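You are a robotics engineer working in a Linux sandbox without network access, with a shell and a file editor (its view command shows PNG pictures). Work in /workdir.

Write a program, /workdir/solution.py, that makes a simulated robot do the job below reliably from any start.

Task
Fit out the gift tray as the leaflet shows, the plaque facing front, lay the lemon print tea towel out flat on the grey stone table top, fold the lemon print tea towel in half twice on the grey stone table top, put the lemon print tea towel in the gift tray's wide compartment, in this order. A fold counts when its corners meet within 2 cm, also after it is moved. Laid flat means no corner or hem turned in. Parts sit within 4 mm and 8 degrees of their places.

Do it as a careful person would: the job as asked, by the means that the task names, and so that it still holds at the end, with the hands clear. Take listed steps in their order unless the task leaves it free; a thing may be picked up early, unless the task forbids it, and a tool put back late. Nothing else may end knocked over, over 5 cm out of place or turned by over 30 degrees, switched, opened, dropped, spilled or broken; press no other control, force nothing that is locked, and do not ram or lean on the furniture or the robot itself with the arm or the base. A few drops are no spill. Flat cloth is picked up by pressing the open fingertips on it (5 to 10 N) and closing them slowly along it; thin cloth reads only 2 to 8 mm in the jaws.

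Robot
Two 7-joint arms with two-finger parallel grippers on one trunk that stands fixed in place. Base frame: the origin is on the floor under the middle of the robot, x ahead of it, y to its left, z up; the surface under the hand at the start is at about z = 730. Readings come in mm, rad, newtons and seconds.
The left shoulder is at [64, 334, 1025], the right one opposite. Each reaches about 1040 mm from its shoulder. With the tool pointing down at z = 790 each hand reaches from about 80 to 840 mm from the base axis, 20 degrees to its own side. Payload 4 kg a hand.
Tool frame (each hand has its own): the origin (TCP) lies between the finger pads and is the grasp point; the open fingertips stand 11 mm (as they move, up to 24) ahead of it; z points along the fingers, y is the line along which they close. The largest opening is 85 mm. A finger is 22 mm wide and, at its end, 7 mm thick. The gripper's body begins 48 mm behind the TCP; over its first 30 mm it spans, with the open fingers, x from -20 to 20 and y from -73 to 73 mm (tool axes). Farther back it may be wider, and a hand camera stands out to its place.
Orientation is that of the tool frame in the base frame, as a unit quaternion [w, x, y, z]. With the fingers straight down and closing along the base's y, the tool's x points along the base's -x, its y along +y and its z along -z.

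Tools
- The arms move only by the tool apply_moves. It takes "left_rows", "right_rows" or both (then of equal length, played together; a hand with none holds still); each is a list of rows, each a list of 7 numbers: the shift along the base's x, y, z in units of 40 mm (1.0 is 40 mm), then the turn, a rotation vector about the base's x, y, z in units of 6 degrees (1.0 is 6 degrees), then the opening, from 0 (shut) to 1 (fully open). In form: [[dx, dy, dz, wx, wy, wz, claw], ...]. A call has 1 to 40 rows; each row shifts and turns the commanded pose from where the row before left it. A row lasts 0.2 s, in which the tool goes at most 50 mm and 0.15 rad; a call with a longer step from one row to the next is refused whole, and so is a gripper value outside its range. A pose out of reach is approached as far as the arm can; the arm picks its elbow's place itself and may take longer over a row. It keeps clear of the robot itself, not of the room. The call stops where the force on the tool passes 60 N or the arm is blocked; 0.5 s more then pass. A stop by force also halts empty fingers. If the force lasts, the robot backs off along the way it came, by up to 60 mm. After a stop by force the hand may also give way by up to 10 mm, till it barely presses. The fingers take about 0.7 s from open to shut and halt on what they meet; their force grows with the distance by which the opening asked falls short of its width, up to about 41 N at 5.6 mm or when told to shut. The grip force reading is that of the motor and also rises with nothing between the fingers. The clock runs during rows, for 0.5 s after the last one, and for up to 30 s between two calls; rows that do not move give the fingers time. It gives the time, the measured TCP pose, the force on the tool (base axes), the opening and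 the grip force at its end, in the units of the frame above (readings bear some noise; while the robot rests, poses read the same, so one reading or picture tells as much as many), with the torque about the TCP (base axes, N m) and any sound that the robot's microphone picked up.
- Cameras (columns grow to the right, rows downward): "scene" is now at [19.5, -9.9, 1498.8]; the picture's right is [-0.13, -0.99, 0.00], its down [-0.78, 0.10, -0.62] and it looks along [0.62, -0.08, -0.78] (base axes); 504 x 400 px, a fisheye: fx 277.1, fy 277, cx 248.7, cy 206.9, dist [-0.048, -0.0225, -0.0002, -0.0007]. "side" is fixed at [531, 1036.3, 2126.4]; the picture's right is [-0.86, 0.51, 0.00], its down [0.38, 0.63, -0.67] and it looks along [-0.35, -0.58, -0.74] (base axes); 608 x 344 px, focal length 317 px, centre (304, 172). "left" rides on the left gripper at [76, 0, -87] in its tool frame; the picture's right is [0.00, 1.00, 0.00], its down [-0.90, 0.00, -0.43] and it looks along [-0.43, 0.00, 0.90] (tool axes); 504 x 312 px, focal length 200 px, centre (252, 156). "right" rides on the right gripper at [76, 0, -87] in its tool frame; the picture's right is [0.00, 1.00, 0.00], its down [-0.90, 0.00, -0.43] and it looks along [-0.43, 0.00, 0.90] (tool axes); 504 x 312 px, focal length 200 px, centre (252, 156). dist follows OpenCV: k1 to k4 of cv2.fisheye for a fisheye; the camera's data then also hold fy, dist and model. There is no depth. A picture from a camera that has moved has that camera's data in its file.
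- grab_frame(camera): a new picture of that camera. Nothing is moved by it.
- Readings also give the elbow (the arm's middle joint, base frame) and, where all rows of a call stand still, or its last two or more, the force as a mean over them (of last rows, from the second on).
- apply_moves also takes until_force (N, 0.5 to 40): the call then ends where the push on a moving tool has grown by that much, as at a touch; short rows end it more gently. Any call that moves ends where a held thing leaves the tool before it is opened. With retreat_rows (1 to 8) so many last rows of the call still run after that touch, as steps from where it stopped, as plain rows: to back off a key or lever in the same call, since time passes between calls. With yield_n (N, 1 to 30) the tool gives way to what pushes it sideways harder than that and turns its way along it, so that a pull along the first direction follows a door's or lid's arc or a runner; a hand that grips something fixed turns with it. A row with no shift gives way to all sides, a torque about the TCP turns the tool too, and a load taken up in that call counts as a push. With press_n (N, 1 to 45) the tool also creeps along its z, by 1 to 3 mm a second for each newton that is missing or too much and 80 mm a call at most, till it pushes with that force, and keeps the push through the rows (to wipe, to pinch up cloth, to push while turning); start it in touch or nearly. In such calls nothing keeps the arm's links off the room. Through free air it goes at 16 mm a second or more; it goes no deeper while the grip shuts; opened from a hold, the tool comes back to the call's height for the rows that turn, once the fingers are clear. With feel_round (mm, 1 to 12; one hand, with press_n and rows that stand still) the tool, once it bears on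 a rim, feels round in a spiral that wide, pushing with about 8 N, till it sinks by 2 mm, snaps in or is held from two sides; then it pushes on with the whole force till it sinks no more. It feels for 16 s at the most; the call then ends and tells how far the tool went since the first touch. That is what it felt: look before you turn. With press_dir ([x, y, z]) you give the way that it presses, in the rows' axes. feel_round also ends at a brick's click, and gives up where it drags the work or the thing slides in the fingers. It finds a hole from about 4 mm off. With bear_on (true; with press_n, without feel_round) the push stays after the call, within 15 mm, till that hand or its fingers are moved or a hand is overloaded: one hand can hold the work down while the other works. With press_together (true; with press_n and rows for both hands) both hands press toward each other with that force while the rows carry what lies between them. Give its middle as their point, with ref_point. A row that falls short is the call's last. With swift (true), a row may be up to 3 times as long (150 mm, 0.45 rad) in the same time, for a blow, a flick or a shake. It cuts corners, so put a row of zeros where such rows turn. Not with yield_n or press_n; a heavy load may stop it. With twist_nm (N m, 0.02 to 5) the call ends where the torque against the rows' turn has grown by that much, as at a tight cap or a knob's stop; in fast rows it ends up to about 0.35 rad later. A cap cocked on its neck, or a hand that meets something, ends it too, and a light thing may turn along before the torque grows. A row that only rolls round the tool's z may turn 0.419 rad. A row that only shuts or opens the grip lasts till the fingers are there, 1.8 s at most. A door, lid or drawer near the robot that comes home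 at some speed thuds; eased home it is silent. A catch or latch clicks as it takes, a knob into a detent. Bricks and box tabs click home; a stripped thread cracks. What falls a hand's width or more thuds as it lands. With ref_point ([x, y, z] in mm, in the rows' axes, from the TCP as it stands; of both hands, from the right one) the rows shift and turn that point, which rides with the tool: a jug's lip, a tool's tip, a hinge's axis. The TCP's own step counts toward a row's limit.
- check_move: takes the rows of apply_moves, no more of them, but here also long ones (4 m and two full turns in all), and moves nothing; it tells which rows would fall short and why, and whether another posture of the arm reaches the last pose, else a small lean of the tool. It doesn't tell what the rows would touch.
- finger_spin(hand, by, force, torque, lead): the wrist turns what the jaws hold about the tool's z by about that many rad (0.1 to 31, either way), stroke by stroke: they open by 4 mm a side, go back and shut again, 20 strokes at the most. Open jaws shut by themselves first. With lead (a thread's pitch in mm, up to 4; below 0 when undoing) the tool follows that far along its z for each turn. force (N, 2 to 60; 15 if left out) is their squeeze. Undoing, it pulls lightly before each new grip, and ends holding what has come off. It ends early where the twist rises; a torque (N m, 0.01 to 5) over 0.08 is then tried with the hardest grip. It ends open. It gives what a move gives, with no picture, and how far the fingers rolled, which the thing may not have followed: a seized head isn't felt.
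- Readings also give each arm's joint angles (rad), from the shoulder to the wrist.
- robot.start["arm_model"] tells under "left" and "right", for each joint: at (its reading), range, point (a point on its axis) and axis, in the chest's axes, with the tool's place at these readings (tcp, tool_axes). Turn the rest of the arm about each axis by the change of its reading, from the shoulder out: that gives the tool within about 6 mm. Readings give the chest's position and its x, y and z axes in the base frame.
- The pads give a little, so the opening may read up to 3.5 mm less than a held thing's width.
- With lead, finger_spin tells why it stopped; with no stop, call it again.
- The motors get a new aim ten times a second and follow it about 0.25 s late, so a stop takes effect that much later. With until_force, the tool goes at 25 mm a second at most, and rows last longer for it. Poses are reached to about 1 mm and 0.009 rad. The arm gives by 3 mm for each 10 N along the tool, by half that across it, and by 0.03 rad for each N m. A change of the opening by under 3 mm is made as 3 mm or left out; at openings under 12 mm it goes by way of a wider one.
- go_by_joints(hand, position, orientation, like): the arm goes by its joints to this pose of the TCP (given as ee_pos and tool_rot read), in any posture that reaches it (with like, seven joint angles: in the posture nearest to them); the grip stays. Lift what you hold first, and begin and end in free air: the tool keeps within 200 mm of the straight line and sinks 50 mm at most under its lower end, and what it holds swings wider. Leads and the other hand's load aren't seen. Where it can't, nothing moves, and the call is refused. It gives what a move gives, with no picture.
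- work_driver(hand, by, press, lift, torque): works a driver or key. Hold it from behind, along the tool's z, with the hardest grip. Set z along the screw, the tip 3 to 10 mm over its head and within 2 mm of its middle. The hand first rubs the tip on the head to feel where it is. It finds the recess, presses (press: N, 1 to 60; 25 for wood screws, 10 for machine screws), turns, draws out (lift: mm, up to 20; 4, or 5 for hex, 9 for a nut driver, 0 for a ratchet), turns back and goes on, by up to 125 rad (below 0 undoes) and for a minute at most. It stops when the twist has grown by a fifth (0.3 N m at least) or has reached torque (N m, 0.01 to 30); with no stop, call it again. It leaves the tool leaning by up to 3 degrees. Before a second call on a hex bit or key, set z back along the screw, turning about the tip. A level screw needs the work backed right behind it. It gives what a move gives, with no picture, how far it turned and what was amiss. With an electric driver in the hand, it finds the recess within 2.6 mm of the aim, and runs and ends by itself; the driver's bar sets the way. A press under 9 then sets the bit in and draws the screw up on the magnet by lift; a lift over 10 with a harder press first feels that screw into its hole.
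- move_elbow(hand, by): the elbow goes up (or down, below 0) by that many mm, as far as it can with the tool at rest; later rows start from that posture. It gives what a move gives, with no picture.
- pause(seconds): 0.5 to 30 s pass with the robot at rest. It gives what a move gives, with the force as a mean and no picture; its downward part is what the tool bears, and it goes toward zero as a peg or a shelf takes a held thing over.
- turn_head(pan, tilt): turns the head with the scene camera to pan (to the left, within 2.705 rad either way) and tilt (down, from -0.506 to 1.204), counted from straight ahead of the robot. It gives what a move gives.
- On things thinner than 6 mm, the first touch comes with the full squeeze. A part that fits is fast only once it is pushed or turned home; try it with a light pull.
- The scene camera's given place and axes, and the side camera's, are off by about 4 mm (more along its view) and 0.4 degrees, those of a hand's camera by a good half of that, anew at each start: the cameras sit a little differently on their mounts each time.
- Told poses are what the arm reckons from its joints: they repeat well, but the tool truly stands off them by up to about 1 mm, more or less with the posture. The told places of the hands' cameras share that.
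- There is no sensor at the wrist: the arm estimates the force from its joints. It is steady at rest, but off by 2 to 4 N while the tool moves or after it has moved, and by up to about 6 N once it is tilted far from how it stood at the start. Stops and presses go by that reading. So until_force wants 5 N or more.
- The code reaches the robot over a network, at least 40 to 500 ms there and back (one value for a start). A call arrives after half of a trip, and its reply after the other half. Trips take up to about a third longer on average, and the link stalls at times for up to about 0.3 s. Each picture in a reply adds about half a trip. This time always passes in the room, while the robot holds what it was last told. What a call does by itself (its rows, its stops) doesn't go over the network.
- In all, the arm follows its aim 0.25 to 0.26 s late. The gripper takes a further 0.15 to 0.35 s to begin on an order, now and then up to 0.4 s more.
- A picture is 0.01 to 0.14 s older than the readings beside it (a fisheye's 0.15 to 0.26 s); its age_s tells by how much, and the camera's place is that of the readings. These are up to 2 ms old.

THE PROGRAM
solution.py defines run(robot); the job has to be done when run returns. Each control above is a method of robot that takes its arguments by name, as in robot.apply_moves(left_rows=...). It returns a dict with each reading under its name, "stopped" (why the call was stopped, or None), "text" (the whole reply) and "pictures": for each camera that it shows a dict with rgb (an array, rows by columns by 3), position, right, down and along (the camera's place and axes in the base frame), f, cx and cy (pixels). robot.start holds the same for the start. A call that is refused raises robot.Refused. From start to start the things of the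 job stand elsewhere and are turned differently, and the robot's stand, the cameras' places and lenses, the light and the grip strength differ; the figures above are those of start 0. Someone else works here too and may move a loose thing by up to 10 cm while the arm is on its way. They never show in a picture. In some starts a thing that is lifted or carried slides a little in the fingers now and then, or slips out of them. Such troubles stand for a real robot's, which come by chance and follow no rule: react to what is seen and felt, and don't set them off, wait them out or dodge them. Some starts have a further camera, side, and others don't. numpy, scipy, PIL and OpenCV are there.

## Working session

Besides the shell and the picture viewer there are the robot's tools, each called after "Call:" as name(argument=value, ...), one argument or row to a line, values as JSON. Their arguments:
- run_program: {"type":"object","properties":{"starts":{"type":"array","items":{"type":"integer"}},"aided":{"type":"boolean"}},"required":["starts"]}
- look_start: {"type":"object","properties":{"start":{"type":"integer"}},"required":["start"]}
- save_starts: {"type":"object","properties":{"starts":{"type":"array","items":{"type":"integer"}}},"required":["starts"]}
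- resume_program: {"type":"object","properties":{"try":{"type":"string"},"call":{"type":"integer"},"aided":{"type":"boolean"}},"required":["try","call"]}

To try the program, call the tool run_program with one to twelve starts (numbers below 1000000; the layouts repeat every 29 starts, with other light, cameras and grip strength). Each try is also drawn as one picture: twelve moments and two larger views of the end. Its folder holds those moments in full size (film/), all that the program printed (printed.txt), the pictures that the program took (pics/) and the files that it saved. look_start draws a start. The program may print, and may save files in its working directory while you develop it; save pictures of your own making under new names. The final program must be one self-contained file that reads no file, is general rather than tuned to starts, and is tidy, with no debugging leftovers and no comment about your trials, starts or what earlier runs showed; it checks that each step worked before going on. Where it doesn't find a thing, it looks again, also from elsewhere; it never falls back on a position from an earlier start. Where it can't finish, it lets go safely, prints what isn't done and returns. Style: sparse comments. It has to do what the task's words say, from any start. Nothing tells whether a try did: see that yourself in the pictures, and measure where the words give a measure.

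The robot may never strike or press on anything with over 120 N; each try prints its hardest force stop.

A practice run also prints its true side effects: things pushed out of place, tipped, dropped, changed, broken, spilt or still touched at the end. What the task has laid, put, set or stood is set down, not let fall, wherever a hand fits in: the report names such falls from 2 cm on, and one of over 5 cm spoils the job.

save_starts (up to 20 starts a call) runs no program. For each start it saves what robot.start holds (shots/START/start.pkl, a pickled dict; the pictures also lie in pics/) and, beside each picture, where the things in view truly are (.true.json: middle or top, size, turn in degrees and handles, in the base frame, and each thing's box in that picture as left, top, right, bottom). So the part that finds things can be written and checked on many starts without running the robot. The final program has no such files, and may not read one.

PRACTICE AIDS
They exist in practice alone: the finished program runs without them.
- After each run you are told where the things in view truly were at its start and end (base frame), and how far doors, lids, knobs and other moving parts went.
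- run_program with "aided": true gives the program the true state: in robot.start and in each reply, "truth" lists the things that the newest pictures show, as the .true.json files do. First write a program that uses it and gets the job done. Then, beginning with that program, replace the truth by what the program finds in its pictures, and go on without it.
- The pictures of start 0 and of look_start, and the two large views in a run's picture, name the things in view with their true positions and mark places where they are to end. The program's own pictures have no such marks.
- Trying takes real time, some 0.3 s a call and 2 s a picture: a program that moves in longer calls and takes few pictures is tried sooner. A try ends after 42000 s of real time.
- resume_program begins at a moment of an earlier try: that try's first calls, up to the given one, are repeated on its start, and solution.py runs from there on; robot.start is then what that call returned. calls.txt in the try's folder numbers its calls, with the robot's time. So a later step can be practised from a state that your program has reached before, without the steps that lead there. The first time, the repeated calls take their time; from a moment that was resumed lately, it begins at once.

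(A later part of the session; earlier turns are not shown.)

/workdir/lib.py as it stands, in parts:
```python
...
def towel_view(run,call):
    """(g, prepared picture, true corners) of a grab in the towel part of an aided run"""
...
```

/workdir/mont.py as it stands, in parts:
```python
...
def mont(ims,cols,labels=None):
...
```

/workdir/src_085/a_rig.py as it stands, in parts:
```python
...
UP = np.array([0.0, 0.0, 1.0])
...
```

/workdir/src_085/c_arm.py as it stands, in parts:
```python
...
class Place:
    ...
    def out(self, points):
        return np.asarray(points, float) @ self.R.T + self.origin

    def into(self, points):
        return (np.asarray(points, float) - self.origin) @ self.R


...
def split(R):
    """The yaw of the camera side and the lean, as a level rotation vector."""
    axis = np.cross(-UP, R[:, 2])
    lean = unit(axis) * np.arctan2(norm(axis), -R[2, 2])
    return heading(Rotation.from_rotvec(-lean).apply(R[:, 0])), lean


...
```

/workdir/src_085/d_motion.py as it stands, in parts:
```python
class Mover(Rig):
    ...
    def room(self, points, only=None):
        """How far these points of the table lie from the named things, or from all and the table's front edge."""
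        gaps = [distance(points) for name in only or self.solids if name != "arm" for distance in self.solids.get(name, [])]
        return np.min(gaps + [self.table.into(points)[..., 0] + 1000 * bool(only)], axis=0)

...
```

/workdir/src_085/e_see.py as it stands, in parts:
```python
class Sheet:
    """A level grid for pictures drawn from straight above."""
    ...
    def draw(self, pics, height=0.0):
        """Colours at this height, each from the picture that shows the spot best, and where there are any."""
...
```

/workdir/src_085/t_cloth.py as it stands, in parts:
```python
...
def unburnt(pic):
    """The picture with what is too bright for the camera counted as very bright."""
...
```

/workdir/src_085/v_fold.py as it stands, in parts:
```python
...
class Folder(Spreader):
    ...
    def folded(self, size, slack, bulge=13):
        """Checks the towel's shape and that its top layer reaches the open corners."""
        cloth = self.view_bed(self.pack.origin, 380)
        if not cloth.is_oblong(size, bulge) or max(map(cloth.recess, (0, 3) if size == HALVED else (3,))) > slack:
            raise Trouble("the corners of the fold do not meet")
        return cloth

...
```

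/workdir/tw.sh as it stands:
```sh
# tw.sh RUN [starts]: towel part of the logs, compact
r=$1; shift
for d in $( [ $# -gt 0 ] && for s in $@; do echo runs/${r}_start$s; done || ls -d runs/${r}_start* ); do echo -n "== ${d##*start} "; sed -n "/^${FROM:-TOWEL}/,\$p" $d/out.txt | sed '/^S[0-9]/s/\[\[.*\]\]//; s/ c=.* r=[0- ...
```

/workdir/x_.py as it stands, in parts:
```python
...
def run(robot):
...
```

```bash
cd /workdir; ./tw.sh 085 | sed 's/ true \[/[/g; s/ *| */|/g; s/|traced[^|]*\]\] /|tr /g; s/|unroll[^|]*//g; s/ c=[0-9]*//g; s/|curl[0-3] -\?[0-7]\.[0-9]\[[^|]*//g; s/the corners of the fold do not meet/meet/g' > /tmp/o.txt; wc /tmp/o.txt; cat /tmp/o.txt
```

```text
   12  3028 22427 /tmp/o.txt
== 220  slid board seen [-5.5,1.3,-0.3] 434 1 F 3|S1 0.31 n=0 0.3|loosen|S2 0.38 n=1 0.35|f0 286 -90|S3 0.50 n=1 0.48|f0 281 90|S4 0.92 n=2 0.86|f56 280 -90|S5 0.85 n=1 0.82|f86 282 -90|S6 0.57 n=1 0.55|f84 286 90|S7 0.76 n=2 0.72|f55 295 -90|S8 0.87 n=4 [297,383,300,371] [6,11,5,5] hem=0.98 0.86|smooth 72 368|S9 1.00 n=4 [306,430,302,434] [5,9,4,5] 0.99|curl1 13.7[14,-5,13]|crimp -> [-1,-2,5]|curl1 10.2[7,-2,5]|curl3 15.9[32,-2,1]|crimp -> [1,-1,1]|curl3 14.7[12,0,1]|crimp -> [-5,-3,1]|curl3 17.1[12,-3,1]|S10 1.01 n=4 [297,438,300,440] [5,9,6,5] 0.99|FLIP|f0 277 -90|S11 0.98 n=1 0.89|f55 289 -90|S12 0.74 n=2 0.72|f55 281 90|S13 1.00 n=3 0.87|FLIP|f0 285 90|S14 0.85 n=3 0.87|f55 281 -90|S15 0.86 n=4 [299,375,302,373] [4,9,5,4] 0.85|smooth 72 363|S16 1.01 n=4 [301,437,301,443] [6,10,5,4] 0.99|curl1 8.8[5,0,10]|curl3 15.1[31,-1,1]|crimp -> [-3,0,1]|curl3 16.5[12,-1,1]|crimp -> [-4,-2,1]|curl3 13.8[10,2,1]|S17 1.01 n=4 [297,437,301,445] [5,8,5,5] 1.0|shear 3|S18 0.55 n=1 0.53|FOLD1 [234,318,222,353] 0.95 33 24 gap [39,56]|X f2 meet|S19 0.54 n=1 0.53|f69 308 -90|S20 0.33 n=0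 0.32|f0 276 90|S21 0.58 n=1 0.56|loosen|S22 0.35 n=1 0.34|f0 347 0|PD the fingers get no hold on the towel|S23 0.35 n=1 0.33|f0 347 0|S24 0.98 n=5 0.94|smooth 27 298|S25 1.02 n=4 [298,435,296,431] [5,6,4,6] hem=0.90 0.98|f55 283 -90|S26 0.85 n=3 0.83|smooth 83 358|S27 1.00 n=4 [298,438,303,448] [5,5,4,5] 0.99|curl2 12.3[9,-10,6]|crimp -> [2,-8,4]|curl2 12.4[10,-1,4]|curl3 10.6[9,-6,15]|crimp -> [-17,-3,3]|curl3 8.8[10,3,3]|S28 1.02 n=5 1.0|FAILED Late()|
== 229  slid board seen [-5.9,0.1,-0] 442 -16 F 3|S1 0.32 n=0 0.3|f0 222 90|UNWIND right 1.6 210 [-1.6,-0.6,-2.2,2,-0.6,0.9,-0.4] [-0.1,0.2,-0,1.5,0,1.4,0]|S2 0.53 n=1 0.51|f0 334 0|S3 0.76 n=2 0.75|f55 382 -180|S4 0.83 n=4 [249,429,261,452] [5,2,5,-3] hem=0.97 0.8|smooth 60 237|S5 1.00 n=3 0.97|f55 417 0|S6 0.77 n=4 [242,435,233,448] [3,3,5,2] 0.76|smooth 76 216|S7 0.96 n=4 [271,440,285,446] [3,4,4,2] 0.95|smooth 38 289|S8 0.99 n=3 0.98|smooth 27 277|S9 1.00 n=4 [309,443,308,433] [2,7,5,4] 0.98|S10 1.00 n=4 [307,443,311,437] [1,6,4,2] 0.98|shear 13|S11 0.52 n=2 0.51|FOLD1 [228,319,227,316] 0.98 5 3 gap [4,4]|tr 8.8 2.7|S12l a=0.49 n=1 0.51 85.3 2.7|S13 0.26 n=1 0.26|FOLD2 [231,149,222,162] 0.96 6 gap 7|slid tray seen [1.1,-0.7,0.1] 422 -2 F 3|S14 0.26 n=1 0.26|FOLD2 [229,151,223,164] 0.96 7 gap 8|tr 5.1 4.4|has_all True 4.8|TRAY 1.00 [117,161,154,160] [152,161] 9 gap 6 [[-122,-97,9],[-122,-97,7],[-118,-96,12],[-124,-97,11]] 50|GOOD t=1138 r=3139|TAKE OUT|TRAY 1.00 [120,161,155,159] [154,161] 9 gap 6 [[-122,-97,9],[-122,-97,7],[-118,-96,12],[-124,-97,11]] 50|TRAY 0.00 [201,27,105,105] [198,109] 55 gap 345 [[-330,-9,1],[-338,-65,1],[-209,-168,1],[-524,-27,1]] 46|slid tray seen [1.8,0,-0.7] 418 3 F 5|S15 0.33 n=0 0.34|f0 238 90|S16 0.52 n=2 0.53|f0 329 0|S17 0.57 n=2 0.58|f0 360 0|S18 0.52 n=1 0.53|f0 315 90|S19 0.52 n=1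 0.52|loosen|S20 0.38 n=1 0.36|f0 396 0|PD the fingers get no hold on the towel|S21 0.38 n=1 0.36|f0 396 0|PD the towel slips out of the fingers|S22 0.39 n=1 0.36|loosen|S23 0.41 n=1 0.4|f0 315 90|UNWIND right 1.6 670 [-1.6,-0.6,-2.3,2,-0.6,0.8,-0.4] [-0.1,0.2,-0,1.5,0,1.4,-0]|S24 0.65 n=1 0.69|f0 256 90|S25 0.78 n=1 0.71|f0 346 -180|PD a thing slips out of the fingers|S26 0.34 n=1 0.33|f0 329 0|S27 0.52 n=0 0.51|loosen|S28 0.27 n=1 0.27|FAILED Late()|
== 230  slid board seen [5,3.2,-0.5] 434 6 F 3|S1 0.33 n=0 0.3|f0 228 90|S2 0.46 n=1 0.45|f0 289 90|PD a thing slips out of the fingers|S3 0.44 n=0 0.44|f0 229 90|S4 0.61 n=3 0.6|f0 274 -90|S5 0.59 n=2 0.58|f0 263 90|S6 0.54 n=2 0.53|loosen|S7 0.32 n=2 0.33|f0 292 90|S8 0.59 n=1 0.58|f0 364 0|PD the towel slips out of the fingers|S9 0.39 n=1 0.39|f0 249 90|S10 0.38 n=0 0.38|loosen|S11 0.38 n=1 0.37|f0 338 0|S12 0.56 n=3 0.55|f0 288 90|S13 0.46 n=1 0.47|f54 317 90|S14 0.47 n=1 0.46|loosen|S15 0.37 n=0 0.37|f0 313 90|S16 0.41 n=2 0.41|f0 196 90|S17 0.87 n=2 0.86|f56 279 -90|S18 0.85 n=4 [300,383,307,378] [2,6,3,2] 0.85|smooth 69 360|S19 1.01 n=4 [312,447,307,444] [0,3,3,2] 0.99|S20 1.01 n=4 [310,447,309,445] [0,3,3,2] 0.99|shear -10|S21 0.52 n=2 0.51|FOLD1 [227,323,224,316] 0.99 6 4 gap [4,28]|tr 3.6 2.6|S22l a=0.50 n=1 0.5 85.1 2.6|S23 0.51 n=2 0.5|FOLD1 [222,316,223,314] 0.98 5 7 gap [4,28]|tr 3.3 2.6|S24l a=0.49 n=1 0.5 85.1 2.6|S25 0.51 n=2 0.5|FOLD1 [221,316,222,314] 0.97 8 6 gap [10,28]|tr 3.6 2.6|S26l a=0.49 n=1 0.49 84.8 2.6|S27 0.27 n=1 0.28|FOLD2 [236,153,236,176] 0.92 35 gap 40|X stow meet|S28 0.28 n=1 0.28|f0 191 90|PD a thing slips out of the fingers|S29 0.42 n=1 0.42|FAILED Late()|
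== 231  slid board seen [1.7,-5.7,0.3] 441 0 F 5|slid board seen [1.7,-6.2,-0.5] 222 0 F 4|S1 0.31 n=0 0.3|f0 205 -90|S2 0.69 n=3 0.68|f0 284 -90|S3 0.92 n=3 0.91|f55 284 -90|S4 0.82 n=3 0.82|smooth 107 351|f54 344 0|S5 0.77 n=4 [231,442,235,452] [4,5,8,4] 0.77|smooth 76 215|S6 0.97 n=4 [282,448,274,451] [4,2,6,4] 0.95|smooth 34 295|S7 1.00 n=4 [303,448,303,441] [3,3,7,5] 0.98|S8 1.01 n=3 0.98|FLIP|f0 414 -180|S9 0.82 n=2 0.8|f55 418 0|S10 0.77 n=4 [234,446,230,452] [5,5,5,4] 0.77|smooth 78 213|S11 0.98 n=4 [274,446,298,450] [3,3,0,6] 0.97|smooth 36 281|S12 1.01 n=4 [311,444,307,445] [4,3,1,5] 1.0|S13 1.01 n=4 [310,444,306,447] [3,3,2,5] 1.0|shear -1|S14 0.51 n=2 0.52|FOLD1 [229,317,230,318] 0.97 5 4 gap [6,8]|S15 0.50 n=2 0.5|FOLD1 [218,311,208,320] 0.96 8 5 gap [7,8]|tr 8.1 2.9|S16l a=0.51 n=1 0.51 85.2 2.9|S17 0.51 n=2 0.52|FOLD1 [224,316,227,316] 0.99 7 4 gap [5,6]|S18 0.51 n=2 0.52|FOLD1 [221,316,207,317] 0.96 8 3 gap [5,7]|tr 10.4 2.9|S19l a=0.50 n=1 0.51 85.2 2.9|S20 0.25 n=1 0.25|FOLD2 [234,139,221,163] 0.93 7 gap 10|X stow meet|S21 0.25 n=1 0.25|f0 182 -90|PD a thing slips out of the fingers|S22 0.25 n=1 0.26|loosen|S23 0.47 n=1 0.47|f0 272 -90|PD a thing slips out of the fingers|S24 0.19 n=0 0.2|loosen|S25 0.35 n=1 0.34|f0 347 0|S26 0.85 n=2 0.83|f56 418 -180|S27 0.76 n=4 [452,229,434,243] [2,3,4,6] 0.77|smooth 80 213|S28 0.96 n=4 [263,445,294,441] [5,1,6,3] 0.94|smooth 47 271|S29 1.00 n=4 [302,448,297,440] [7,3,1,5] 0.96|S30 0.99 n=4 [309,444,298,439] [4,1,4,3] 0.96|shear -16|S31 0.51 n=2 0.51|FOLD1 [225,320,226,316] 0.99 5 4 gap [4,6]|S32 0.51 n=2 0.51|FOLD1 [219,321,227,318] 0.99 4 5 gap [3,5]|S33 0.50 n=2 0.51|FOLD1 [217,321,227,318] 0.92 5 3 gap [3,4]|tr 3.6 3.2|S34l a=0.51 n=1 0.51 85.2 3.2|S35 0.51 n=2 0.51|FOLD1 [222,317,227,317] 0.98 5 3 gap [3,5]|tr 14.4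 2.0|X f2 the fingers do not get both layers of the towel|S36 0.51 n=2 0.52|f54 283 -90|S37 0.92 n=4 [313,384,304,422] [2,5,5,2] hem=0.98 0.9|smooth 60 387|S38 1.00 n=4 [303,443,305,440] [1,4,5,1] 0.98|S39 1.00 n=4 [307,446,302,436] [2,3,3,6] 0.98|shear -8|S40 0.51 n=2 0.51|FOLD1 [224,321,225,314] 0.98 3 3 gap [2,5]|tr 4.0 3.2|S41l a=0.51 n=1 0.5 85.2 3.2|S42 0.26 n=1 0.27|FOLD2 [230,161,223,161] 0.98 8 gap 7|S43 0.26 n=1 0.27|FOLD2 [230,162,223,160] 0.97 8 gap 7|tr 5.2 4.0|has_all True 4.8|TRAY 1.00 [130,156,162,162] [161,162] 12 gap 13 [[-122,-104,7],[-128,-101,8],[-132,-96,11],[-122,-98,12]] 50|GOOD t=2512 r=7325|STOWED|slid board seen [2.5,-8.4,-0.5] 431 0 F 4|slid board seen [1.8,-7.1,-0.1] 222 2 F 4|DONE|END gap 13 [[-121,-106,7],[-127,-102,8],[-130,-98,11],[-120,-100,12]]|
== 232  slid board seen [2.8,1,0.5] 434 -21 F 3|S1 0.33 n=0 0.32|f0 214 90|S2 0.49 n=2 0.49|f0 249 90|S3 0.67 n=2 0.67|f0 307 -90|S4 0.67 n=2 0.68|f69 188 -90|S5 0.68 n=2 0.68|loosen|S6 0.33 n=0 0.33|f0 340 0|S7 0.41 n=1 0.41|f0 310 90|S8 0.59 n=1 0.59|f0 333 -180|S9 0.75 n=1 0.75|f87 236 90|S10 0.55 n=2 0.55|f55 277 -90|S11 0.85 n=4 [307,373,312,378] [2,5,3,2] 0.84|smooth 71 361|S12 1.01 n=4 [310,445,312,449] [4,1,2,3] 1.0|S13 1.01 n=4 [310,443,315,447] [3,2,3,3] 1.0|shear -2|S14 0.52 n=2 0.52|FOLD1 [229,317,225,318] 0.98 5 2 gap [8,10]|S15 0.51 n=2 0.51|FOLD1 [221,311,228,320] 0.97 5 1 gap [5,7]|tr 3.9 2.8|S16l a=0.49 n=1 0.49 85.1 2.8|S17 0.26 n=1 0.27|FOLD2 [228,161,228,159] 0.98 12 gap 13|slid tray seen [3.1,-1.7,1.6] 358 95 F 5|S18 0.26 n=1 0.27|FOLD2 [227,162,228,160] 0.98 13 gap 14|tr 4.8 4.5|has_all True 4.8|TRAY 1.00 [121,156,158,170] [157,169] 19 gap 25 [[-129,-99,8],[-114,-111,7],[-121,-91,13],[-131,-92,11]] 45|X stow the towel does not lie neatly in the wide compartment|TAKE OUT|TRAY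 1.00 [121,155,158,172] [158,169] 20 gap 25 [[-129,-99,8],[-114,-111,7],[-121,-91,13],[-131,-92,11]] 45|TRAY 0.00 [117,97,124,149] [130,143] 99 gap 362 [[-503,-26,1],[-379,-135,1],[-244,-144,1],[-589,-33,4]] 38|slid tray seen [1.3,0.4,0.7] 359 -97 F 3|S19 0.32 n=0 0.32|f0 336 0|S20 0.66 n=2 0.65|f56 234 90|S21 0.88 n=3 0.87|smooth 55 374|S22 1.01 n=4 [310,447,311,445] [0,4,1,6] 0.99|S23 1.01 n=4 [309,450,309,446] [0,4,-1,5] 0.99|shear -9|S24 0.51 n=2 0.51|FOLD1 [224,319,226,317] 0.99 4 3 gap [7,10]|tr 7.6 2.8|S25l a=0.49 n=1 0.5 85.1 2.8|S26 0.26 n=1 0.26|FOLD2 [229,160,225,162] 0.98 9 gap 14|slid tray seen [2.4,-2.3,1.7] 351 96 F 8|S27 0.26 n=1 0.27|FOLD2 [228,160,224,161] 0.98 8 gap 15|tr 4.8 5.3|has_all True 4.5|TRAY 1.00 [104,162,139,164] [137,164] 10 gap 10 [[-118,-92,7],[-124,-90,7],[-127,-89,9],[-120,-90,16]] 55|GOOD t=1926 r=6674|STOWED|slid tray seen [0.9,0,0.7] 358 -97 F 4|slid board seen [3.1,3.8,0.3] 437 21 F 6|DONE|END gap 11 [[-117,-93,7],[-123,-91,8],[-126,-91,9],[-118,-91,16]]|
== 233  slid board seen [4.1,-3.2,0.6] 408 -17 F 3|S1 0.35 n=1 0.34|f0 218 90|S2 0.75 n=2 0.71|f0 304 90|S3 0.83 n=0 0.74|f0 350 0|PD the fingers get no hold on the towel|S4 0.79 n=1 0.73|FLIP|f0 355 0|PD a thing slips out of the fingers|S5 0.40 n=0 0.39|f0 274 90|S6 0.42 n=2 0.42|loosen|S7 0.38 n=0 0.37|f0 299 90|S8 0.55 n=0 0.51|f0 337 0|PD the fingers get no hold on the towel|S9 0.61 n=1 0.54|f0 265 -90|S10 0.63 n=0 0.62|f59 322 -90|S11 0.62 n=1 0.6|loosen|S12 0.37 n=2 0.36|f0 340 0|S13 0.44 n=1 0.43|f0 319 90|S14 0.69 n=1 0.66|f92 366 -180|PD a thing slips out of the fingers|S15 0.69 n=1 0.66|f67 387 0|S16 0.67 n=2 0.65|loosen|S17 0.46 n=1 0.46|f0 408 0|S18 0.59 n=2 0.57|f0 207 90|S19 0.50 n=2 0.48|f0 350 0|S20 0.59 n=2 0.57|loosen|S21 0.49 n=1 0.48|f0 374 0|S22 0.67 n=2 0.65|f56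 405 -180|S23 0.76 n=3 0.73|smooth 98 220|S24 1.01 n=2 0.93|f55 412 0|S25 0.79 n=3 0.77|smooth 68 221|S26 0.97 n=3 0.94|smooth 46 279|S27 0.99 n=4 [293,441,297,438] [6,4,4,3] 0.97|curl1 16.1[17,2,16]|crimp -> [-9,-5,2]|S28 1.01 n=4 [299,439,305,442] [6,1,4,4] 0.99|shear 18|S29 0.51 n=2 0.5|FOLD1 [227,315,226,319] 0.97 5 4 gap [9,20]|S30 0.51 n=2 0.49|FOLD1 [221,312,230,322] 0.96 9 7 gap [12,21]|tr 4.4 2.8|S31l a=0.49 n=1 0.49 84.8 2.8|S32 0.26 n=0 0.26|FOLD2 [229,162,230,157] 0.97 27 gap 33|X stow meet|S33 0.26 n=0 0.26|FAILED Late()|
== 234  slid board seen [3.5,-7.1,-0.1] 450 -6 F 3|S1 0.33 n=0 0.31|f0 222 -90|S2 0.53 n=1 0.5|f0 330 0|S3 0.82 n=3 0.78|f55 279 90|S4 0.91 n=3 0.88|smooth 59 384|S5 1.02 n=4 [312,424,311,444] [4,3,4,4] 0.99|smooth 22 424|S6 1.02 n=4 [309,446,301,443] [4,6,4,5] 0.99|curl3 9.3[13,-1,2]|curl1 13.6[31,-23,3]|crimp -> [27,-23,13]|curl1 22.1[39,-17,13]|S7 1.04 n=5 0.99|FLIP|f0 419 -180|S8 0.92 n=1 0.81|f53 425 0|S9 0.79 n=4 [211,462,242,453] [4,6,15,5] hem=0.96 0.77|smooth 97 222|S10 0.98 n=4 [297,448,275,442] [5,0,10,5] 0.95|smooth 30 287|S11 1.00 n=4 [296,440,309,440] [4,0,5,5] 0.98|S12 1.01 n=4 [296,440,309,442] [5,0,5,6] 0.98|shear 11|S13 0.53 n=2 0.51|FOLD1 [228,326,232,318] 0.98 6 5 gap [5,6]|S14 0.51 n=2 0.5|FOLD1 [225,312,229,322] 0.97 29 9 gap [8,28]|X f2 meet|S15 0.51 n=2 0.5|f54 287 -90|S16 0.90 n=4 [294,416,312,376] [4,3,4,3] hem=0.98 0.87|smooth 69 371|S17 1.03 n=4 [306,443,310,449] [4,1,5,4] 0.99|S18 1.03 n=4 [311,440,312,442] [9,2,5,4] 0.99|shear 6|S19 0.52 n=2 0.51|FOLD1 [227,323,229,318] 0.99 5 5 gap [4,6]|tr 3.5 3.2|S20l a=0.48 n=1 0.5 85.1 2.9|S21 0.51 n=2 0.51|FOLD1 [219,318,227,320] 0.96 26 10 gap [8,31]|X f2 meet|S22 0.51 n=2 0.51|f55 288 -90|S23 0.50 n=2 0.49|f56 284 -90|S24 0.37 n=2 0.37|loosen|S25 0.61 n=0 0.59|f0 309 90|S26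 0.82 n=1 0.66|f0 374 0|S27 0.93 n=1 0.9|f80 421 -180|S28 0.62 n=4 [185,453,179,451] [3,4,9,8] hem=0.98 0.59|smooth 124 169|S29 0.84 n=4 [201,438,226,436] [2,4,10,6] 0.81|smooth 110 283|S30 0.94 n=4 [313,446,242,428] [1,3,7,6] 0.91|smooth 65 247|S31 1.01 n=4 [313,448,312,424] [1,3,6,6] 0.97|curl1 18.4[16,0,21]|crimp -> [-2,4,2]|curl1 12.5[15,5,2]|S32 1.03 n=4 [313,445,303,450] [2,4,3,5] 1.0|shear -5|S33 0.53 n=2 0.51|FOLD1 [234,323,225,319] 0.98 6 4 gap [7,10]|S34 0.52 n=2 0.51|FOLD1 [225,314,228,321] 0.93 6 5 gap [7,10]|tr 7.0 2.9|S35l a=0.50 n=1 0.5 85.1 2.9|S36 0.26 n=1 0.27|FOLD2 [233,161,223,161] 0.98 13 gap 13|slid tray seen [3.6,-2.8,2.2] 360 43 F 4|S37 0.27 n=1 0.27|FOLD2 [233,161,227,163] 0.92 15 gap 13|tr 4.5 3.5|has_all True 3.8|TRAY 1.00 [126,162,153,161] [154,163] 14 gap 15 [[-129,-97,11],[-115,-98,17],[-124,-101,7],[-125,-101,10]] 40|GOOD t=2114 r=6509|STOWED|slid tray seen [3.7,1.9,-0.1] 354 -43 F 5|slid board seen [5,-8.9,-0.4] 435 7 F 3|DONE|END gap 15 [[-127,-91,11],[-113,-92,16],[-124,-96,7],[-124,-96,9]]|
== 235  slid board seen [-5.2,2.7,0.5] 434 0 F 4|S1 0.31 n=0 0.3|f0 175 90|PD a thing slips out of the fingers|S2 0.36 n=1 0.36|f0 364 0|S3 0.53 n=3 0.53|f54 272 -90|S4 0.50 n=2 0.51|f0 276 90|S5 0.41 n=0 0.43|loosen|S6 0.34 n=1 0.34|f0 287 90|S7 0.42 n=1 0.42|f0 343 -180|S8 0.31 n=1 0.31|loosen|S9 0.32 n=1 0.32|f0 167 -90|S10 0.33 n=0 0.34|f61 328 -180|S11 0.44 n=1 0.45|f0 330 0|S12 0.40 n=1 0.4|f0 426 0|S13 0.49 n=2 0.49|loosen|S14 0.31 n=0 0.31|f0 332 0|S15 0.62 n=1 0.6|f0 392 0|S16 0.86 n=2 0.85|f55 415 -180|S17 0.76 n=4 [238,450,235,441] [3,4,4,2] 0.75|smooth 75 217|S18 0.96 n=4 [266,451,288,444] [-2,4,6,3] 0.94|smooth 47 285|S19 0.99 n=4 [301,438,306,444] [-2,5,4,1] 0.96|curl3 9.0[5,4,10]|curl1 8.6[6,-2,9]|S20 0.99 n=4 [301,440,303,444] [-2,5,5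,1] 0.96|shear -22|S21 0.51 n=2 0.51|FOLD1 [227,320,221,313] 0.98 7 1 gap [8,9]|tr 6.4 3.1|S22l a=0.50 n=1 0.5 85.1 3.1|S23 0.26 n=1 0.27|FOLD2 [230,162,221,163] 0.98 11 gap 25|slid tray seen [1,0.6,0.1] 189 1 F 5|S24 0.26 n=1 0.27|FOLD2 [230,161,222,162] 0.98 11 gap 19|tr 4.8 4.8|has_all True 4.8|TRAY 1.00 [124,158,158,160] [157,161] 12 gap 18 [[-122,-101,10],[-126,-98,16],[-128,-100,19],[-116,-94,26]] 37|GOOD t=1747 r=5724|STOWED|slid tray seen [1.1,-0,0.1] 183 0 F 4|slid board seen [-5.9,5.1,-0.4] 436 -1 F 3|DONE|END gap 18 [[-121,-102,10],[-125,-100,16],[-126,-101,18],[-114,-96,26]]|
== 236  slid board seen [-6.3,-1.9,0.4] 448 -1 F 8|S1 0.36 n=0 0.33|f65 226 -90|S2 0.50 n=2 0.49|f55 227 90|S3 0.90 n=4 [313,404,258,406] [4,3,7,4] 0.89|smooth 49 273|S4 1.00 n=3 0.93|f55 281 -90|S5 0.86 n=4 [295,375,306,397] [2,5,2,1] 0.84|smooth 70 361|S6 1.01 n=4 [309,449,306,434] [5,3,6,6] 0.98|S7 1.00 n=4 [309,445,306,440] [4,2,4,4] 0.98|shear -11|S8 0.52 n=2 0.51|FOLD1 [226,319,226,317] 0.98 5 3 gap [5,6]|tr 7.1 2.8|S9l a=0.48 n=1 0.5 85.2 2.8|S10 0.27 n=1 0.26|FOLD2 [228,160,230,164] 0.98 11 gap 10|slid tray seen [1.3,0.5,0.3] 400 -10 F 5|S11 0.27 n=1 0.27|FOLD2 [228,161,231,163] 0.98 11 gap 11|tr 4.7 4.7|has_all True 4.3|TRAY 1.00 [120,162,157,164] [157,164] 10 gap 14 [[-121,-104,7],[-126,-101,9],[-131,-95,9],[-124,-98,12]] 35|GOOD t=874 r=2510|TAKE OUT|TRAY 1.00 [121,161,158,164] [157,164] 9 gap 14 [[-121,-104,7],[-126,-101,9],[-131,-95,9],[-124,-98,12]] 35|TRAY 0.00 [98,121,175,117] [183,147] 99 gap 326 [[-332,-176,1],[-440,56,1],[-557,-137,1],[-231,-149,3]] 39|slid tray seen [1.4,0.3,-0.4] 395 11 F 5|S12 0.47 n=1 0.47|f0 231 90|S13 0.40 n=0 0.4|f0 327 0|S14 0.59 n=3 0.58|f0 279 90|S15 0.51 n=1 0.5|f0 275 90|S16 0.82 n=2 0.74|f56 265 -90|S17 0.84 n=4 [297,371,302,371] [1,6,4,4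] 0.82|smooth 75 356|S18 1.00 n=4 [305,447,298,441] [0,4,3,2] 0.99|curl1 28.9[22,4,39]|crimp -> [-7,7,2]|S19 1.01 n=4 [306,441,301,446] [1,3,2,7] 1.0|shear -14|S20 0.51 n=2 0.5|FOLD1 [219,316,225,314] 0.97 3 3 gap [8,13]|S21 0.51 n=2 0.5|FOLD1 [220,312,226,317] 0.97 4 4 gap [7,13]|tr 4.0 2.8|S22l a=0.51 n=1 0.51 84.9 2.8|S23 0.51 n=2 0.51|FOLD1 [225,311,228,317] 0.98 4 3 gap [5,7]|tr 4.0 2.8|S24l a=0.51 n=1 0.51 85.2 2.8|S25 0.26 n=1 0.26|FOLD2 [231,158,225,161] 0.98 12 gap 11|slid tray seen [1,0.4,-0.4] 400 -11 F 4|S26 0.26 n=1 0.26|FOLD2 [230,159,225,161] 0.98 12 gap 12|tr 4.3 4.3|has_all True 4.3|TRAY 1.00 [124,157,163,160] [160,161] 13 gap 11 [[-125,-97,9],[-116,-97,15],[-118,-105,7],[-122,-103,8]] 43|GOOD t=1702 r=5748|STOWED|slid tray seen [1.7,0.5,-0.3] 394 11 F 4|slid board seen [-7.5,-2.5,0] 445 0 F 3|DONE|END gap 12 [[-123,-103,9],[-114,-103,15],[-116,-111,7],[-120,-110,8]]|
== 237  slid board seen [2.7,1.7,0.3] 442 22 F 3|S1 0.30 n=0 0.28|f0 224 90|S2 0.43 n=1 0.42|f0 282 90|S3 0.41 n=0 0.4|f0 243 90|S4 0.43 n=1 0.42|loosen|S5 0.30 n=0 0.3|f0 195 90|S6 0.54 n=0 0.53|f0 252 90|S7 0.71 n=1 0.7|f0 365 0|S8 0.87 n=2 0.85|f55 416 -180|S9 0.75 n=3 0.73|smooth 84 214|S10 0.97 n=4 [265,446,309,426] [3,3,2,8] 0.95|smooth 46 257|S11 1.01 n=4 [309,450,309,425] [3,3,1,6] 0.98|smooth 20 428|S12 1.01 n=3 0.99|f53 416 0|S13 0.79 n=3 0.79|smooth 86 228|S14 0.96 n=3 0.95|smooth 38 288|S15 0.98 n=3 0.95|smooth 25 297|S16 0.96 n=3 0.95|FLIP|f0 404 0|S17 0.80 n=2 0.82|f55 412 -180|S18 0.77 n=4 [237,450,244,432] [5,1,7,8] 0.77|smooth 73 216|S19 0.97 n=4 [299,449,266,444] [1,2,6,6] 0.96|smooth 40 277|S20 1.01 n=4 [308,445,303,443] [2,2,7,5] 1.0|curl3 11.3[13,2,13]|crimp -> [0,5,1]|curl3 13.0[14,2,1]|S21 1.01 n=3 1.0|f55 279 -90|S22 0.85 n=4 [309,375,303,376] [2,5,4,6] 0.84|smooth 69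 360|S23 1.01 n=4 [310,444,305,447] [3,2,2,4] 0.98|curl3 11.8[11,4,6]|crimp -> [2,7,3]|curl3 15.1[16,4,3]|S24 1.01 n=4 [309,437,299,450] [2,1,3,4] 1.0|FLIP|f0 283 90|S25 0.88 n=2 0.87|f57 280 -90|S26 0.86 n=4 [289,392,310,379] [5,5,1,2] 0.85|smooth 65 365|S27 1.01 n=4 [303,443,310,452] [2,4,2,3] 1.0|curl3 12.2[10,-4,7]|crimp -> [-6,-1,1]|curl3 16.5[15,0,1]|S28 1.02 n=4 [300,438,310,452] [2,3,2,2] 1.0|FLIP|f0 419 0|S29 0.82 n=2 0.81|f63 421 -180|S30 0.66 n=3 0.66|smooth 105 181|S31 0.92 n=4 [233,451,278,437] [4,2,3,2] 0.91|smooth 78 273|S32 0.99 n=4 [296,441,300,435] [3,4,2,4] hem=0.96 0.98|curl3 14.9[12,-5,5]|crimp -> [-10,0,5]|curl3 13.1[9,3,5]|crimp -> [-6,4,-6]|S33 1.00 n=3 1.0|f56 418 0|S34 0.75 n=3 0.74|smooth 90 216|S35 0.97 n=4 [299,448,268,438] [3,2,3,5] 0.96|smooth 41 275|S36 1.00 n=4 [300,444,300,440] [2,2,2,6] 0.99|curl3 13.6[11,2,6]|crimp -> [-3,-2,4]|curl3 14.5[13,2,4]|crimp -> [-1,2,3]|curl3 18.0[17,4,3]|S37 1.00 n=4 [298,447,304,433] [2,1,2,4] 0.99|shear -5|S38 0.51 n=2 0.51|FOLD1 [228,313,227,316] 0.99 3 4 gap [9,14]|tr 7.6 4.0|S39l a=0.48 n=1 0.5 85.2 4.0|S40 0.26 n=1 0.26|FOLD2 [231,161,229,159] 0.98 15 gap 14|slid tray seen [0.8,0,0.4] 264 9 F 4|S41 0.26 n=1 0.26|FOLD2 [230,160,232,161] 0.97 16 gap 14|tr 4.4 5.2|has_all True 4.4|TRAY 1.00 [129,160,163,163] [160,164] 18 gap 17 [[-123,-98,7],[-124,-100,9],[-132,-90,9],[-118,-88,19]] 37|X stow the towel does not lie neatly in the wide compartment|TAKE OUT|TRAY 1.00 [128,159,161,166] [159,164] 20 gap 17 [[-123,-98,7],[-124,-100,9],[-132,-90,9],[-118,-88,19]] 37|TRAY 0.00 [79,134,162,164] [162,153] 99 gap 337 [[-329,-176,1],[-536,-11,1],[-507,-59,1],[-229,-148,9]] 45|slid tray seen [0.5,-0.9,0.7] 258 -8 F 5|S42 0.44 n=0 0.44|FAILED Late()|
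== 238  slid board seen [5.4,-6.3,-0.3] 443 2 F 3|slid board seen [5.6,-7.5,-0.5] 226 1 F 4|S1 0.31 n=0 0.3|f0 208 90|S2 0.44 n=1 0.44|f0 323 90|S3 0.61 n=2 0.6|f53 315 -90|S4 0.71 n=2 0.71|smooth 106 336|S5 0.87 n=2 0.86|smooth 66 258|S6 0.96 n=2 0.96|f54 279 90|S7 0.84 n=4 [307,377,306,359] [1,2,5,7] 0.84|smooth 86 359|S8 1.00 n=4 [305,443,289,448] [1,3,2,6] 0.99|smooth 21 291|S9 1.00 n=4 [309,445,310,426] [1,2,1,7] 0.99|smooth 19 428|S10 1.00 n=4 [309,447,291,448] [4,3,1,9] 1.0|curl3 15.8[27,-2,1]|crimp -> [34,0,1]|curl3 30.7[46,-6,1]|S11 1.00 n=3 0.99|FLIP|f0 418 -180|S12 0.82 n=2 0.82|f56 418 0|S13 0.77 n=4 [233,435,245,449] [2,2,9,1] 0.76|smooth 79 217|S14 0.97 n=4 [307,447,257,445] [3,5,8,2] 0.96|smooth 51 259|S15 1.01 n=4 [305,448,289,448] [3,4,6,1] 1.0|smooth 21 295|S16 1.00 n=4 [309,449,287,441] [2,4,6,3] 0.99|curl3 20.1[31,-3,17]|crimp -> [-1,3,5]|curl3 10.9[11,4,5]|S17 0.99 n=4 [306,443,299,436] [3,5,3,3] 0.99|shear 7|S18 0.50 n=2 0.5|FOLD1 [230,316,218,318] 0.96 7 14 gap [15,20]|S19 0.50 n=2 0.5|FOLD1 [224,314,222,318] 0.98 4 13 gap [16,20]|tr 4.0 2.8|S20l a=0.48 n=1 0.5 85.2 2.8|S21 0.26 n=1 0.26|FOLD2 [236,156,219,162] 0.96 4 gap 18|S22 0.26 n=1 0.26|FOLD2 [234,157,222,162] 0.96 4 gap 18|tr 4.4 6.4|has_all True 4.4|TRAY 1.00 [144,155,148,158] [147,161] 13 gap 23 [[-126,-91,7],[-130,-84,10],[-125,-98,7],[-114,-99,18]] 61|GOOD t=1591 r=4574|TAKE OUT|TRAY 1.00 [142,154,148,159] [147,161] 13 gap 23 [[-126,-91,7],[-130,-84,10],[-125,-98,7],[-114,-99,18]] 61|TRAY 0.00 [64,113,58,81] [69,114] 99 gap 411 [[-401,20,1],[-657,130,5],[-460,7,1],[-260,23,1]] 54|S23 0.40 n=1 0.37|f0 307 -90|S24 0.50 n=1 0.5|f0 292 90|S25 0.55 n=1 0.55|f0 236 -90|S26 0.92 n=1 0.91|f72 398 -180|S27 0.62 n=3 0.62|smooth 135 181|S28 0.84 n=3 0.83|smooth 93 270|S29 0.94 n=3 0.93|smooth 36 280|S30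 0.96 n=3 0.95|FAILED Late()|
== 239  slid board seen [2.4,-3.3,-0.5] 444 -9 F 3|S1 0.32 n=0 0.28|f0 184 90|PD the fingers get no hold on the towel|S2 0.32 n=0 0.29|f0 160 90|S3 0.44 n=1 0.42|f0 281 -90|S4 0.35 n=2 0.34|f0 273 -90|S5 0.45 n=1 0.45|loosen|S6 0.35 n=0 0.34|f0 344 0|S7 0.34 n=2 0.34|f0 241 -90|PD the fingers get no hold on the towel|S8 0.36 n=1 0.35|loosen|S9 0.28 n=1 0.27|f0 201 -90|S10 0.23 n=0 0.23|loosen|S11 0.22 n=0 0.21|f0 223 -90|S12 0.49 n=1 0.48|f0 288 90|S13 0.46 n=2 0.46|f0 276 -90|S14 0.41 n=1 0.42|loosen|S15 0.41 n=1 0.4|f0 368 0|S16 0.76 n=2 0.74|f0 412 0|S17 0.86 n=2 0.85|f53 419 -180|S18 0.86 n=4 [223,452,306,435] [10,2,3,4] 0.84|smooth 85 225|S19 1.00 n=4 [316,453,307,441] [2,3,3,3] hem=0.98 0.97|FLIP|f0 276 -90|S20 0.89 n=2 0.87|f56 284 90|S21 0.90 n=4 [313,412,304,378] [6,4,3,5] 0.88|smooth 66 367|S22 1.03 n=4 [312,446,348,449] [4,4,1,5] 1.0|S23 1.03 n=3 1.0|f55 416 0|S24 0.78 n=4 [235,439,247,453] [3,5,5,3] 0.77|smooth 73 216|S25 0.99 n=4 [306,445,268,450] [3,4,3,4] 0.97|smooth 42 265|S26 1.02 n=4 [309,444,307,449] [4,2,0,4] 1.0|S27 1.02 n=4 [311,441,310,449] [3,4,0,5] 1.0|shear -8|S28 0.52 n=2 0.51|FOLD1 [228,321,228,318] 0.99 8 2 gap [7,9]|tr 7.2 2.9|S29l a=0.51 n=1 0.51 85.2 2.4|S30 0.26 n=1 0.27|FOLD2 [233,161,225,160] 0.97 11 gap 18|slid tray seen [0.5,0.9,-0.3] 318 -83 F 7|S31 0.26 n=1 0.26|FOLD2 [231,161,226,159] 0.98 11 gap 18|tr 4.3 4.3|has_all True 4.3|TRAY 1.00 [141,154,138,160] [142,160] 10 gap 16 [[-122,-102,7],[-128,-99,8],[-127,-99,13],[-119,-97,21]] 37|GOOD t=2258 r=7267|STOWED|slid tray seen [1.2,-0.6,-0.6] 312 83 F 6|slid board seen [5.1,-4.5,-0.3] 437 9 F 4|DONE|END gap 15 [[-121,-105,7],[-127,-102,8],[-126,-102,13],[-118,-101,20]]|
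```

```bash
cd /workdir; cat > sc.py <<'E'
from lib import *
ims=[];labs=[]
r,sc,cols=sys.argv[1],float(sys.argv[2]),int(sys.argv[3])
for a in sys.argv[4:]:
    s,k=a.split(':')
    for part in k.split(','):
        lo,hi=(part.split('-')*2)[:2]
        for i in range(int(lo),int(hi)+1):
            im=cv2.imread('runs/%s_start%s/cloth_%02d.png'%(r,s,i)); ims.append(cv2.resize(im,None,fx=sc,fy=sc,interpolation=cv2.INTER_AREA)); labs.append('%s S%d'%(s,i))
cv2.imwrite('v/b.png',mont(ims,cols,labs))
E
python3 sc.py 085 0.62 7 233:1-24 234:8,26 236:16 229:25; grep -n "def view_pose" -A22 src/d_motion.py | cut -d- -f2-
```

```text
128:    def view_pose(self, h, target, distance, yaws=None, pitch=15.0):
        """A pose whose camera has the target in the part of the picture that the fingers leave free."""
        arm, best = self.arm[h], (np.inf, None)
        base = arm.azimuth(target)
        for rank, yaw in enumerate(base + np.arange(-150, 151, 30) if yaws is None else yaws):
            for extra in (0, -15, 15, 30, 45):
                R = tool(yaw, pitch + extra)
                p = target - distance * (R @ unit([-0.22, 0, 1])) - R @ CAMERA_AT
                cost = self.cost(h, p, R, JAW, room=35) + abs(extra) / 25
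                cost += np.degrees(norm(rotvec(R @ self.aim[h][1].T))) / 250 if yaws is None else rank / 10
                best = min(best, (cost, (p, R)), key=lambda b: b[0])
        if best[1] is None:
            raise Trouble(f"no view of {np.round(target)} for the {h} hand")
        return best[1]

    def look(self, h, target, distance, yaws=None, pitch=15.0):
        p, R = self.view_pose(h, np.asarray(target, float), distance, yaws, pitch)
        self.travel(h, p, R, min(p[2], 880), None if h in self.load else JAW)
        return self.frame(h)

    def park(self, h, wide=20):
        arm = self.arm[h]
        u, v, z = self.table.into(at(arm.shoulder + 420 * direction(wide if h == "left" else -wide), 1080))
```

View /workdir/v/b.png

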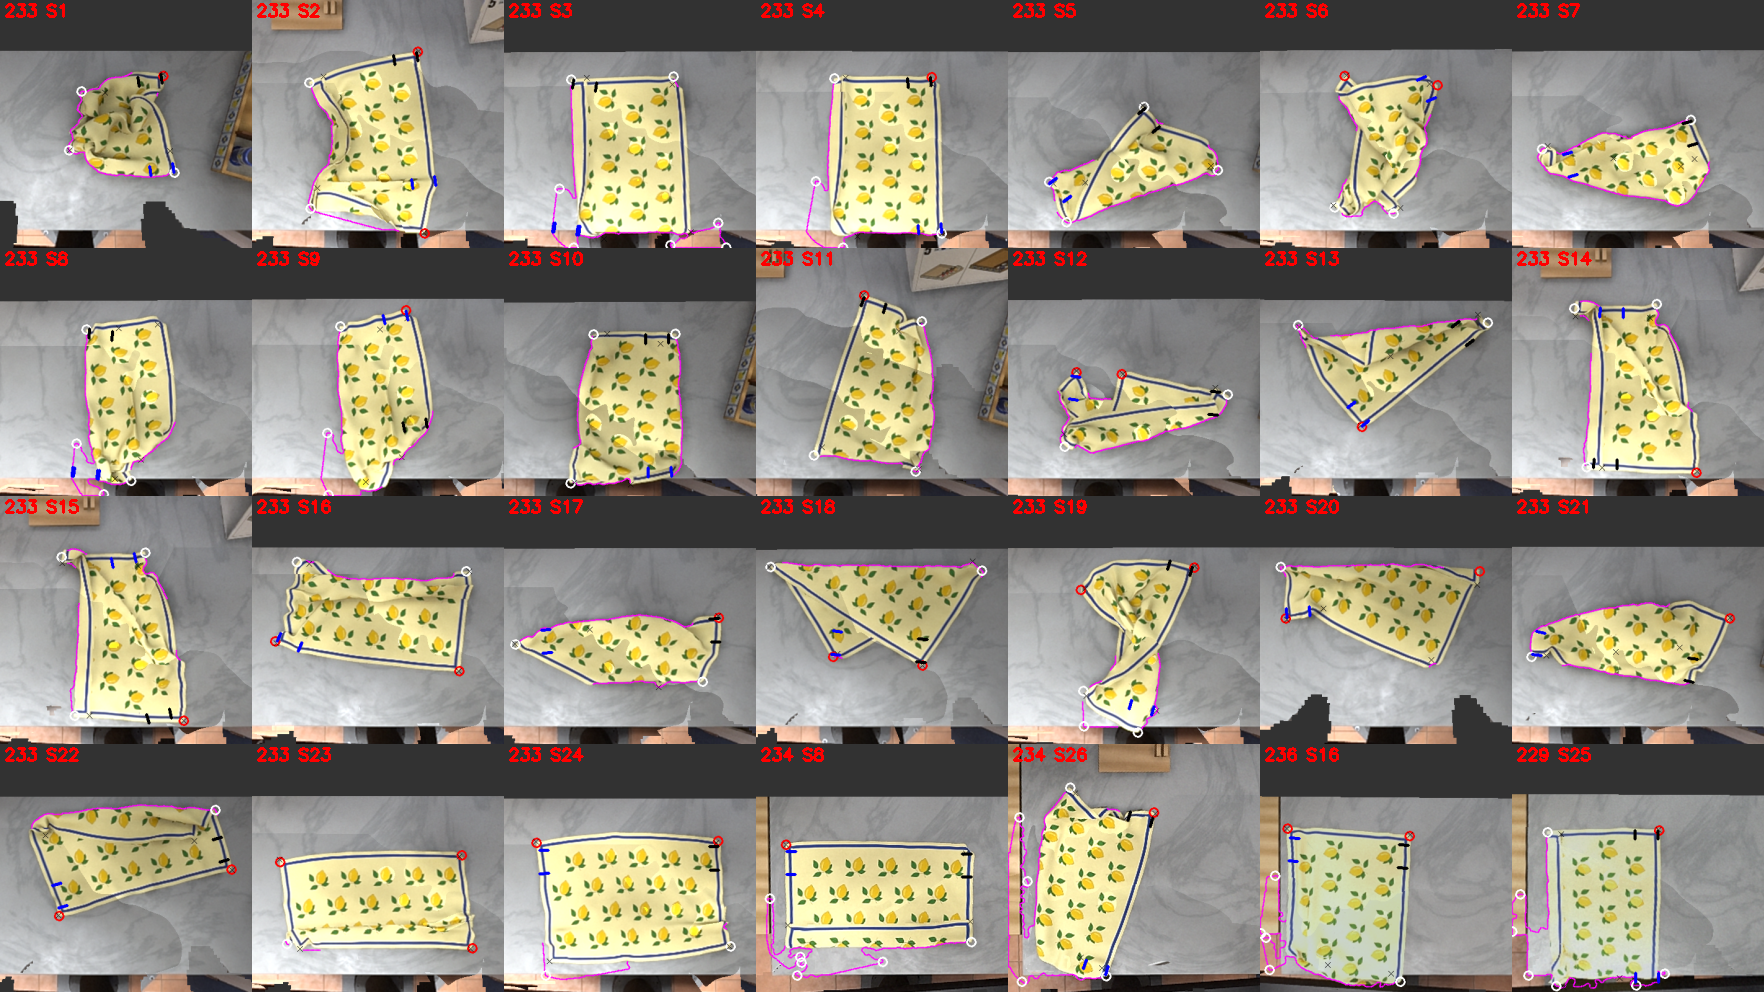

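```bash
cd /workdir; cat > t96.py <<'E'
from lib import *
import re
from multiprocessing import Pool
def job(run):
    L=pickle.load(open(f'runs/{run}/log.pkl','rb')); last=0; out=[]
    for l in open(f'runs/{run}/out.txt'):
        m=re.match(r'S(\d+)(.) a=([\d.]+) n=(\d).* c=(\d+)',l)
        if m:
            c=int(m[5]); fr=[i+1 for i in range(max(last,c-12),c) if L[i][0]=='grab_frame' and L[i][1]['camera']=='right' and 'state' in L[i][2]]; last=c
            if m[2]=='r':
                V=[towel_view(run,k) for k in fr]; V=[v for v in V if v[1]['position'][2]>1000]; g,_,C=V[-1]
                sheet = Sheet(g.table, (-40, -340), (620, 640), 1.5)
                allowed = (g.room(sheet.points + 2 * UP) > 0) | (g.table.into(sheet.points)[..., 0] < 1)
                col,seen=sheet.draw([unburnt(v[1]) for v in V],3)
                t=re.search(r'\]\] ([\d.]+)',l) or re.search(r' ([\d.]+) \[\[',l)
                out.append((run[-3:]+' S'+m[1],col.astype(np.float16),seen,allowed,g.table.origin,g.table.yaw,C,float(t[1])))
    pickle.dump(out,open(f'/tmp/sv_{run}.pkl','wb')); return len(out)
if __name__=='__main__':
    print(Pool(2).map(job,[d.split('/')[1] for d in sorted(glob.glob('runs/085_start*'))],1))
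E
grep -m2 "^S" runs/085_start233/out.txt; df -h /tmp | tail -1; time OMP_NUM_THREADS=1 python3 t96.py; sed -n 10,56p src/t_cloth.py | grep -c .
```

```text
S1r a=0.35 n=1 c=240 t=446 r=780 [[335, 20, 1], [195, 106, 1], [193, -137, 1], [379, -121, 2]] 0.34 84.8 85.2
S2r a=0.75 n=2 c=268 t=509 r=995 [[436, 47, 1], [-5, 33, 1], [104, 292, 23], [374, 277, 3]] 0.71 85.2 85.2
/dev/vda        252G  7.1G   75G   9% /
[28, 27, 26, 39, 25, 32, 35, 23, 23, 41, 29, 30]
39
real	1m49.261s
user	3m18.670s
sys	0m4.490s
```

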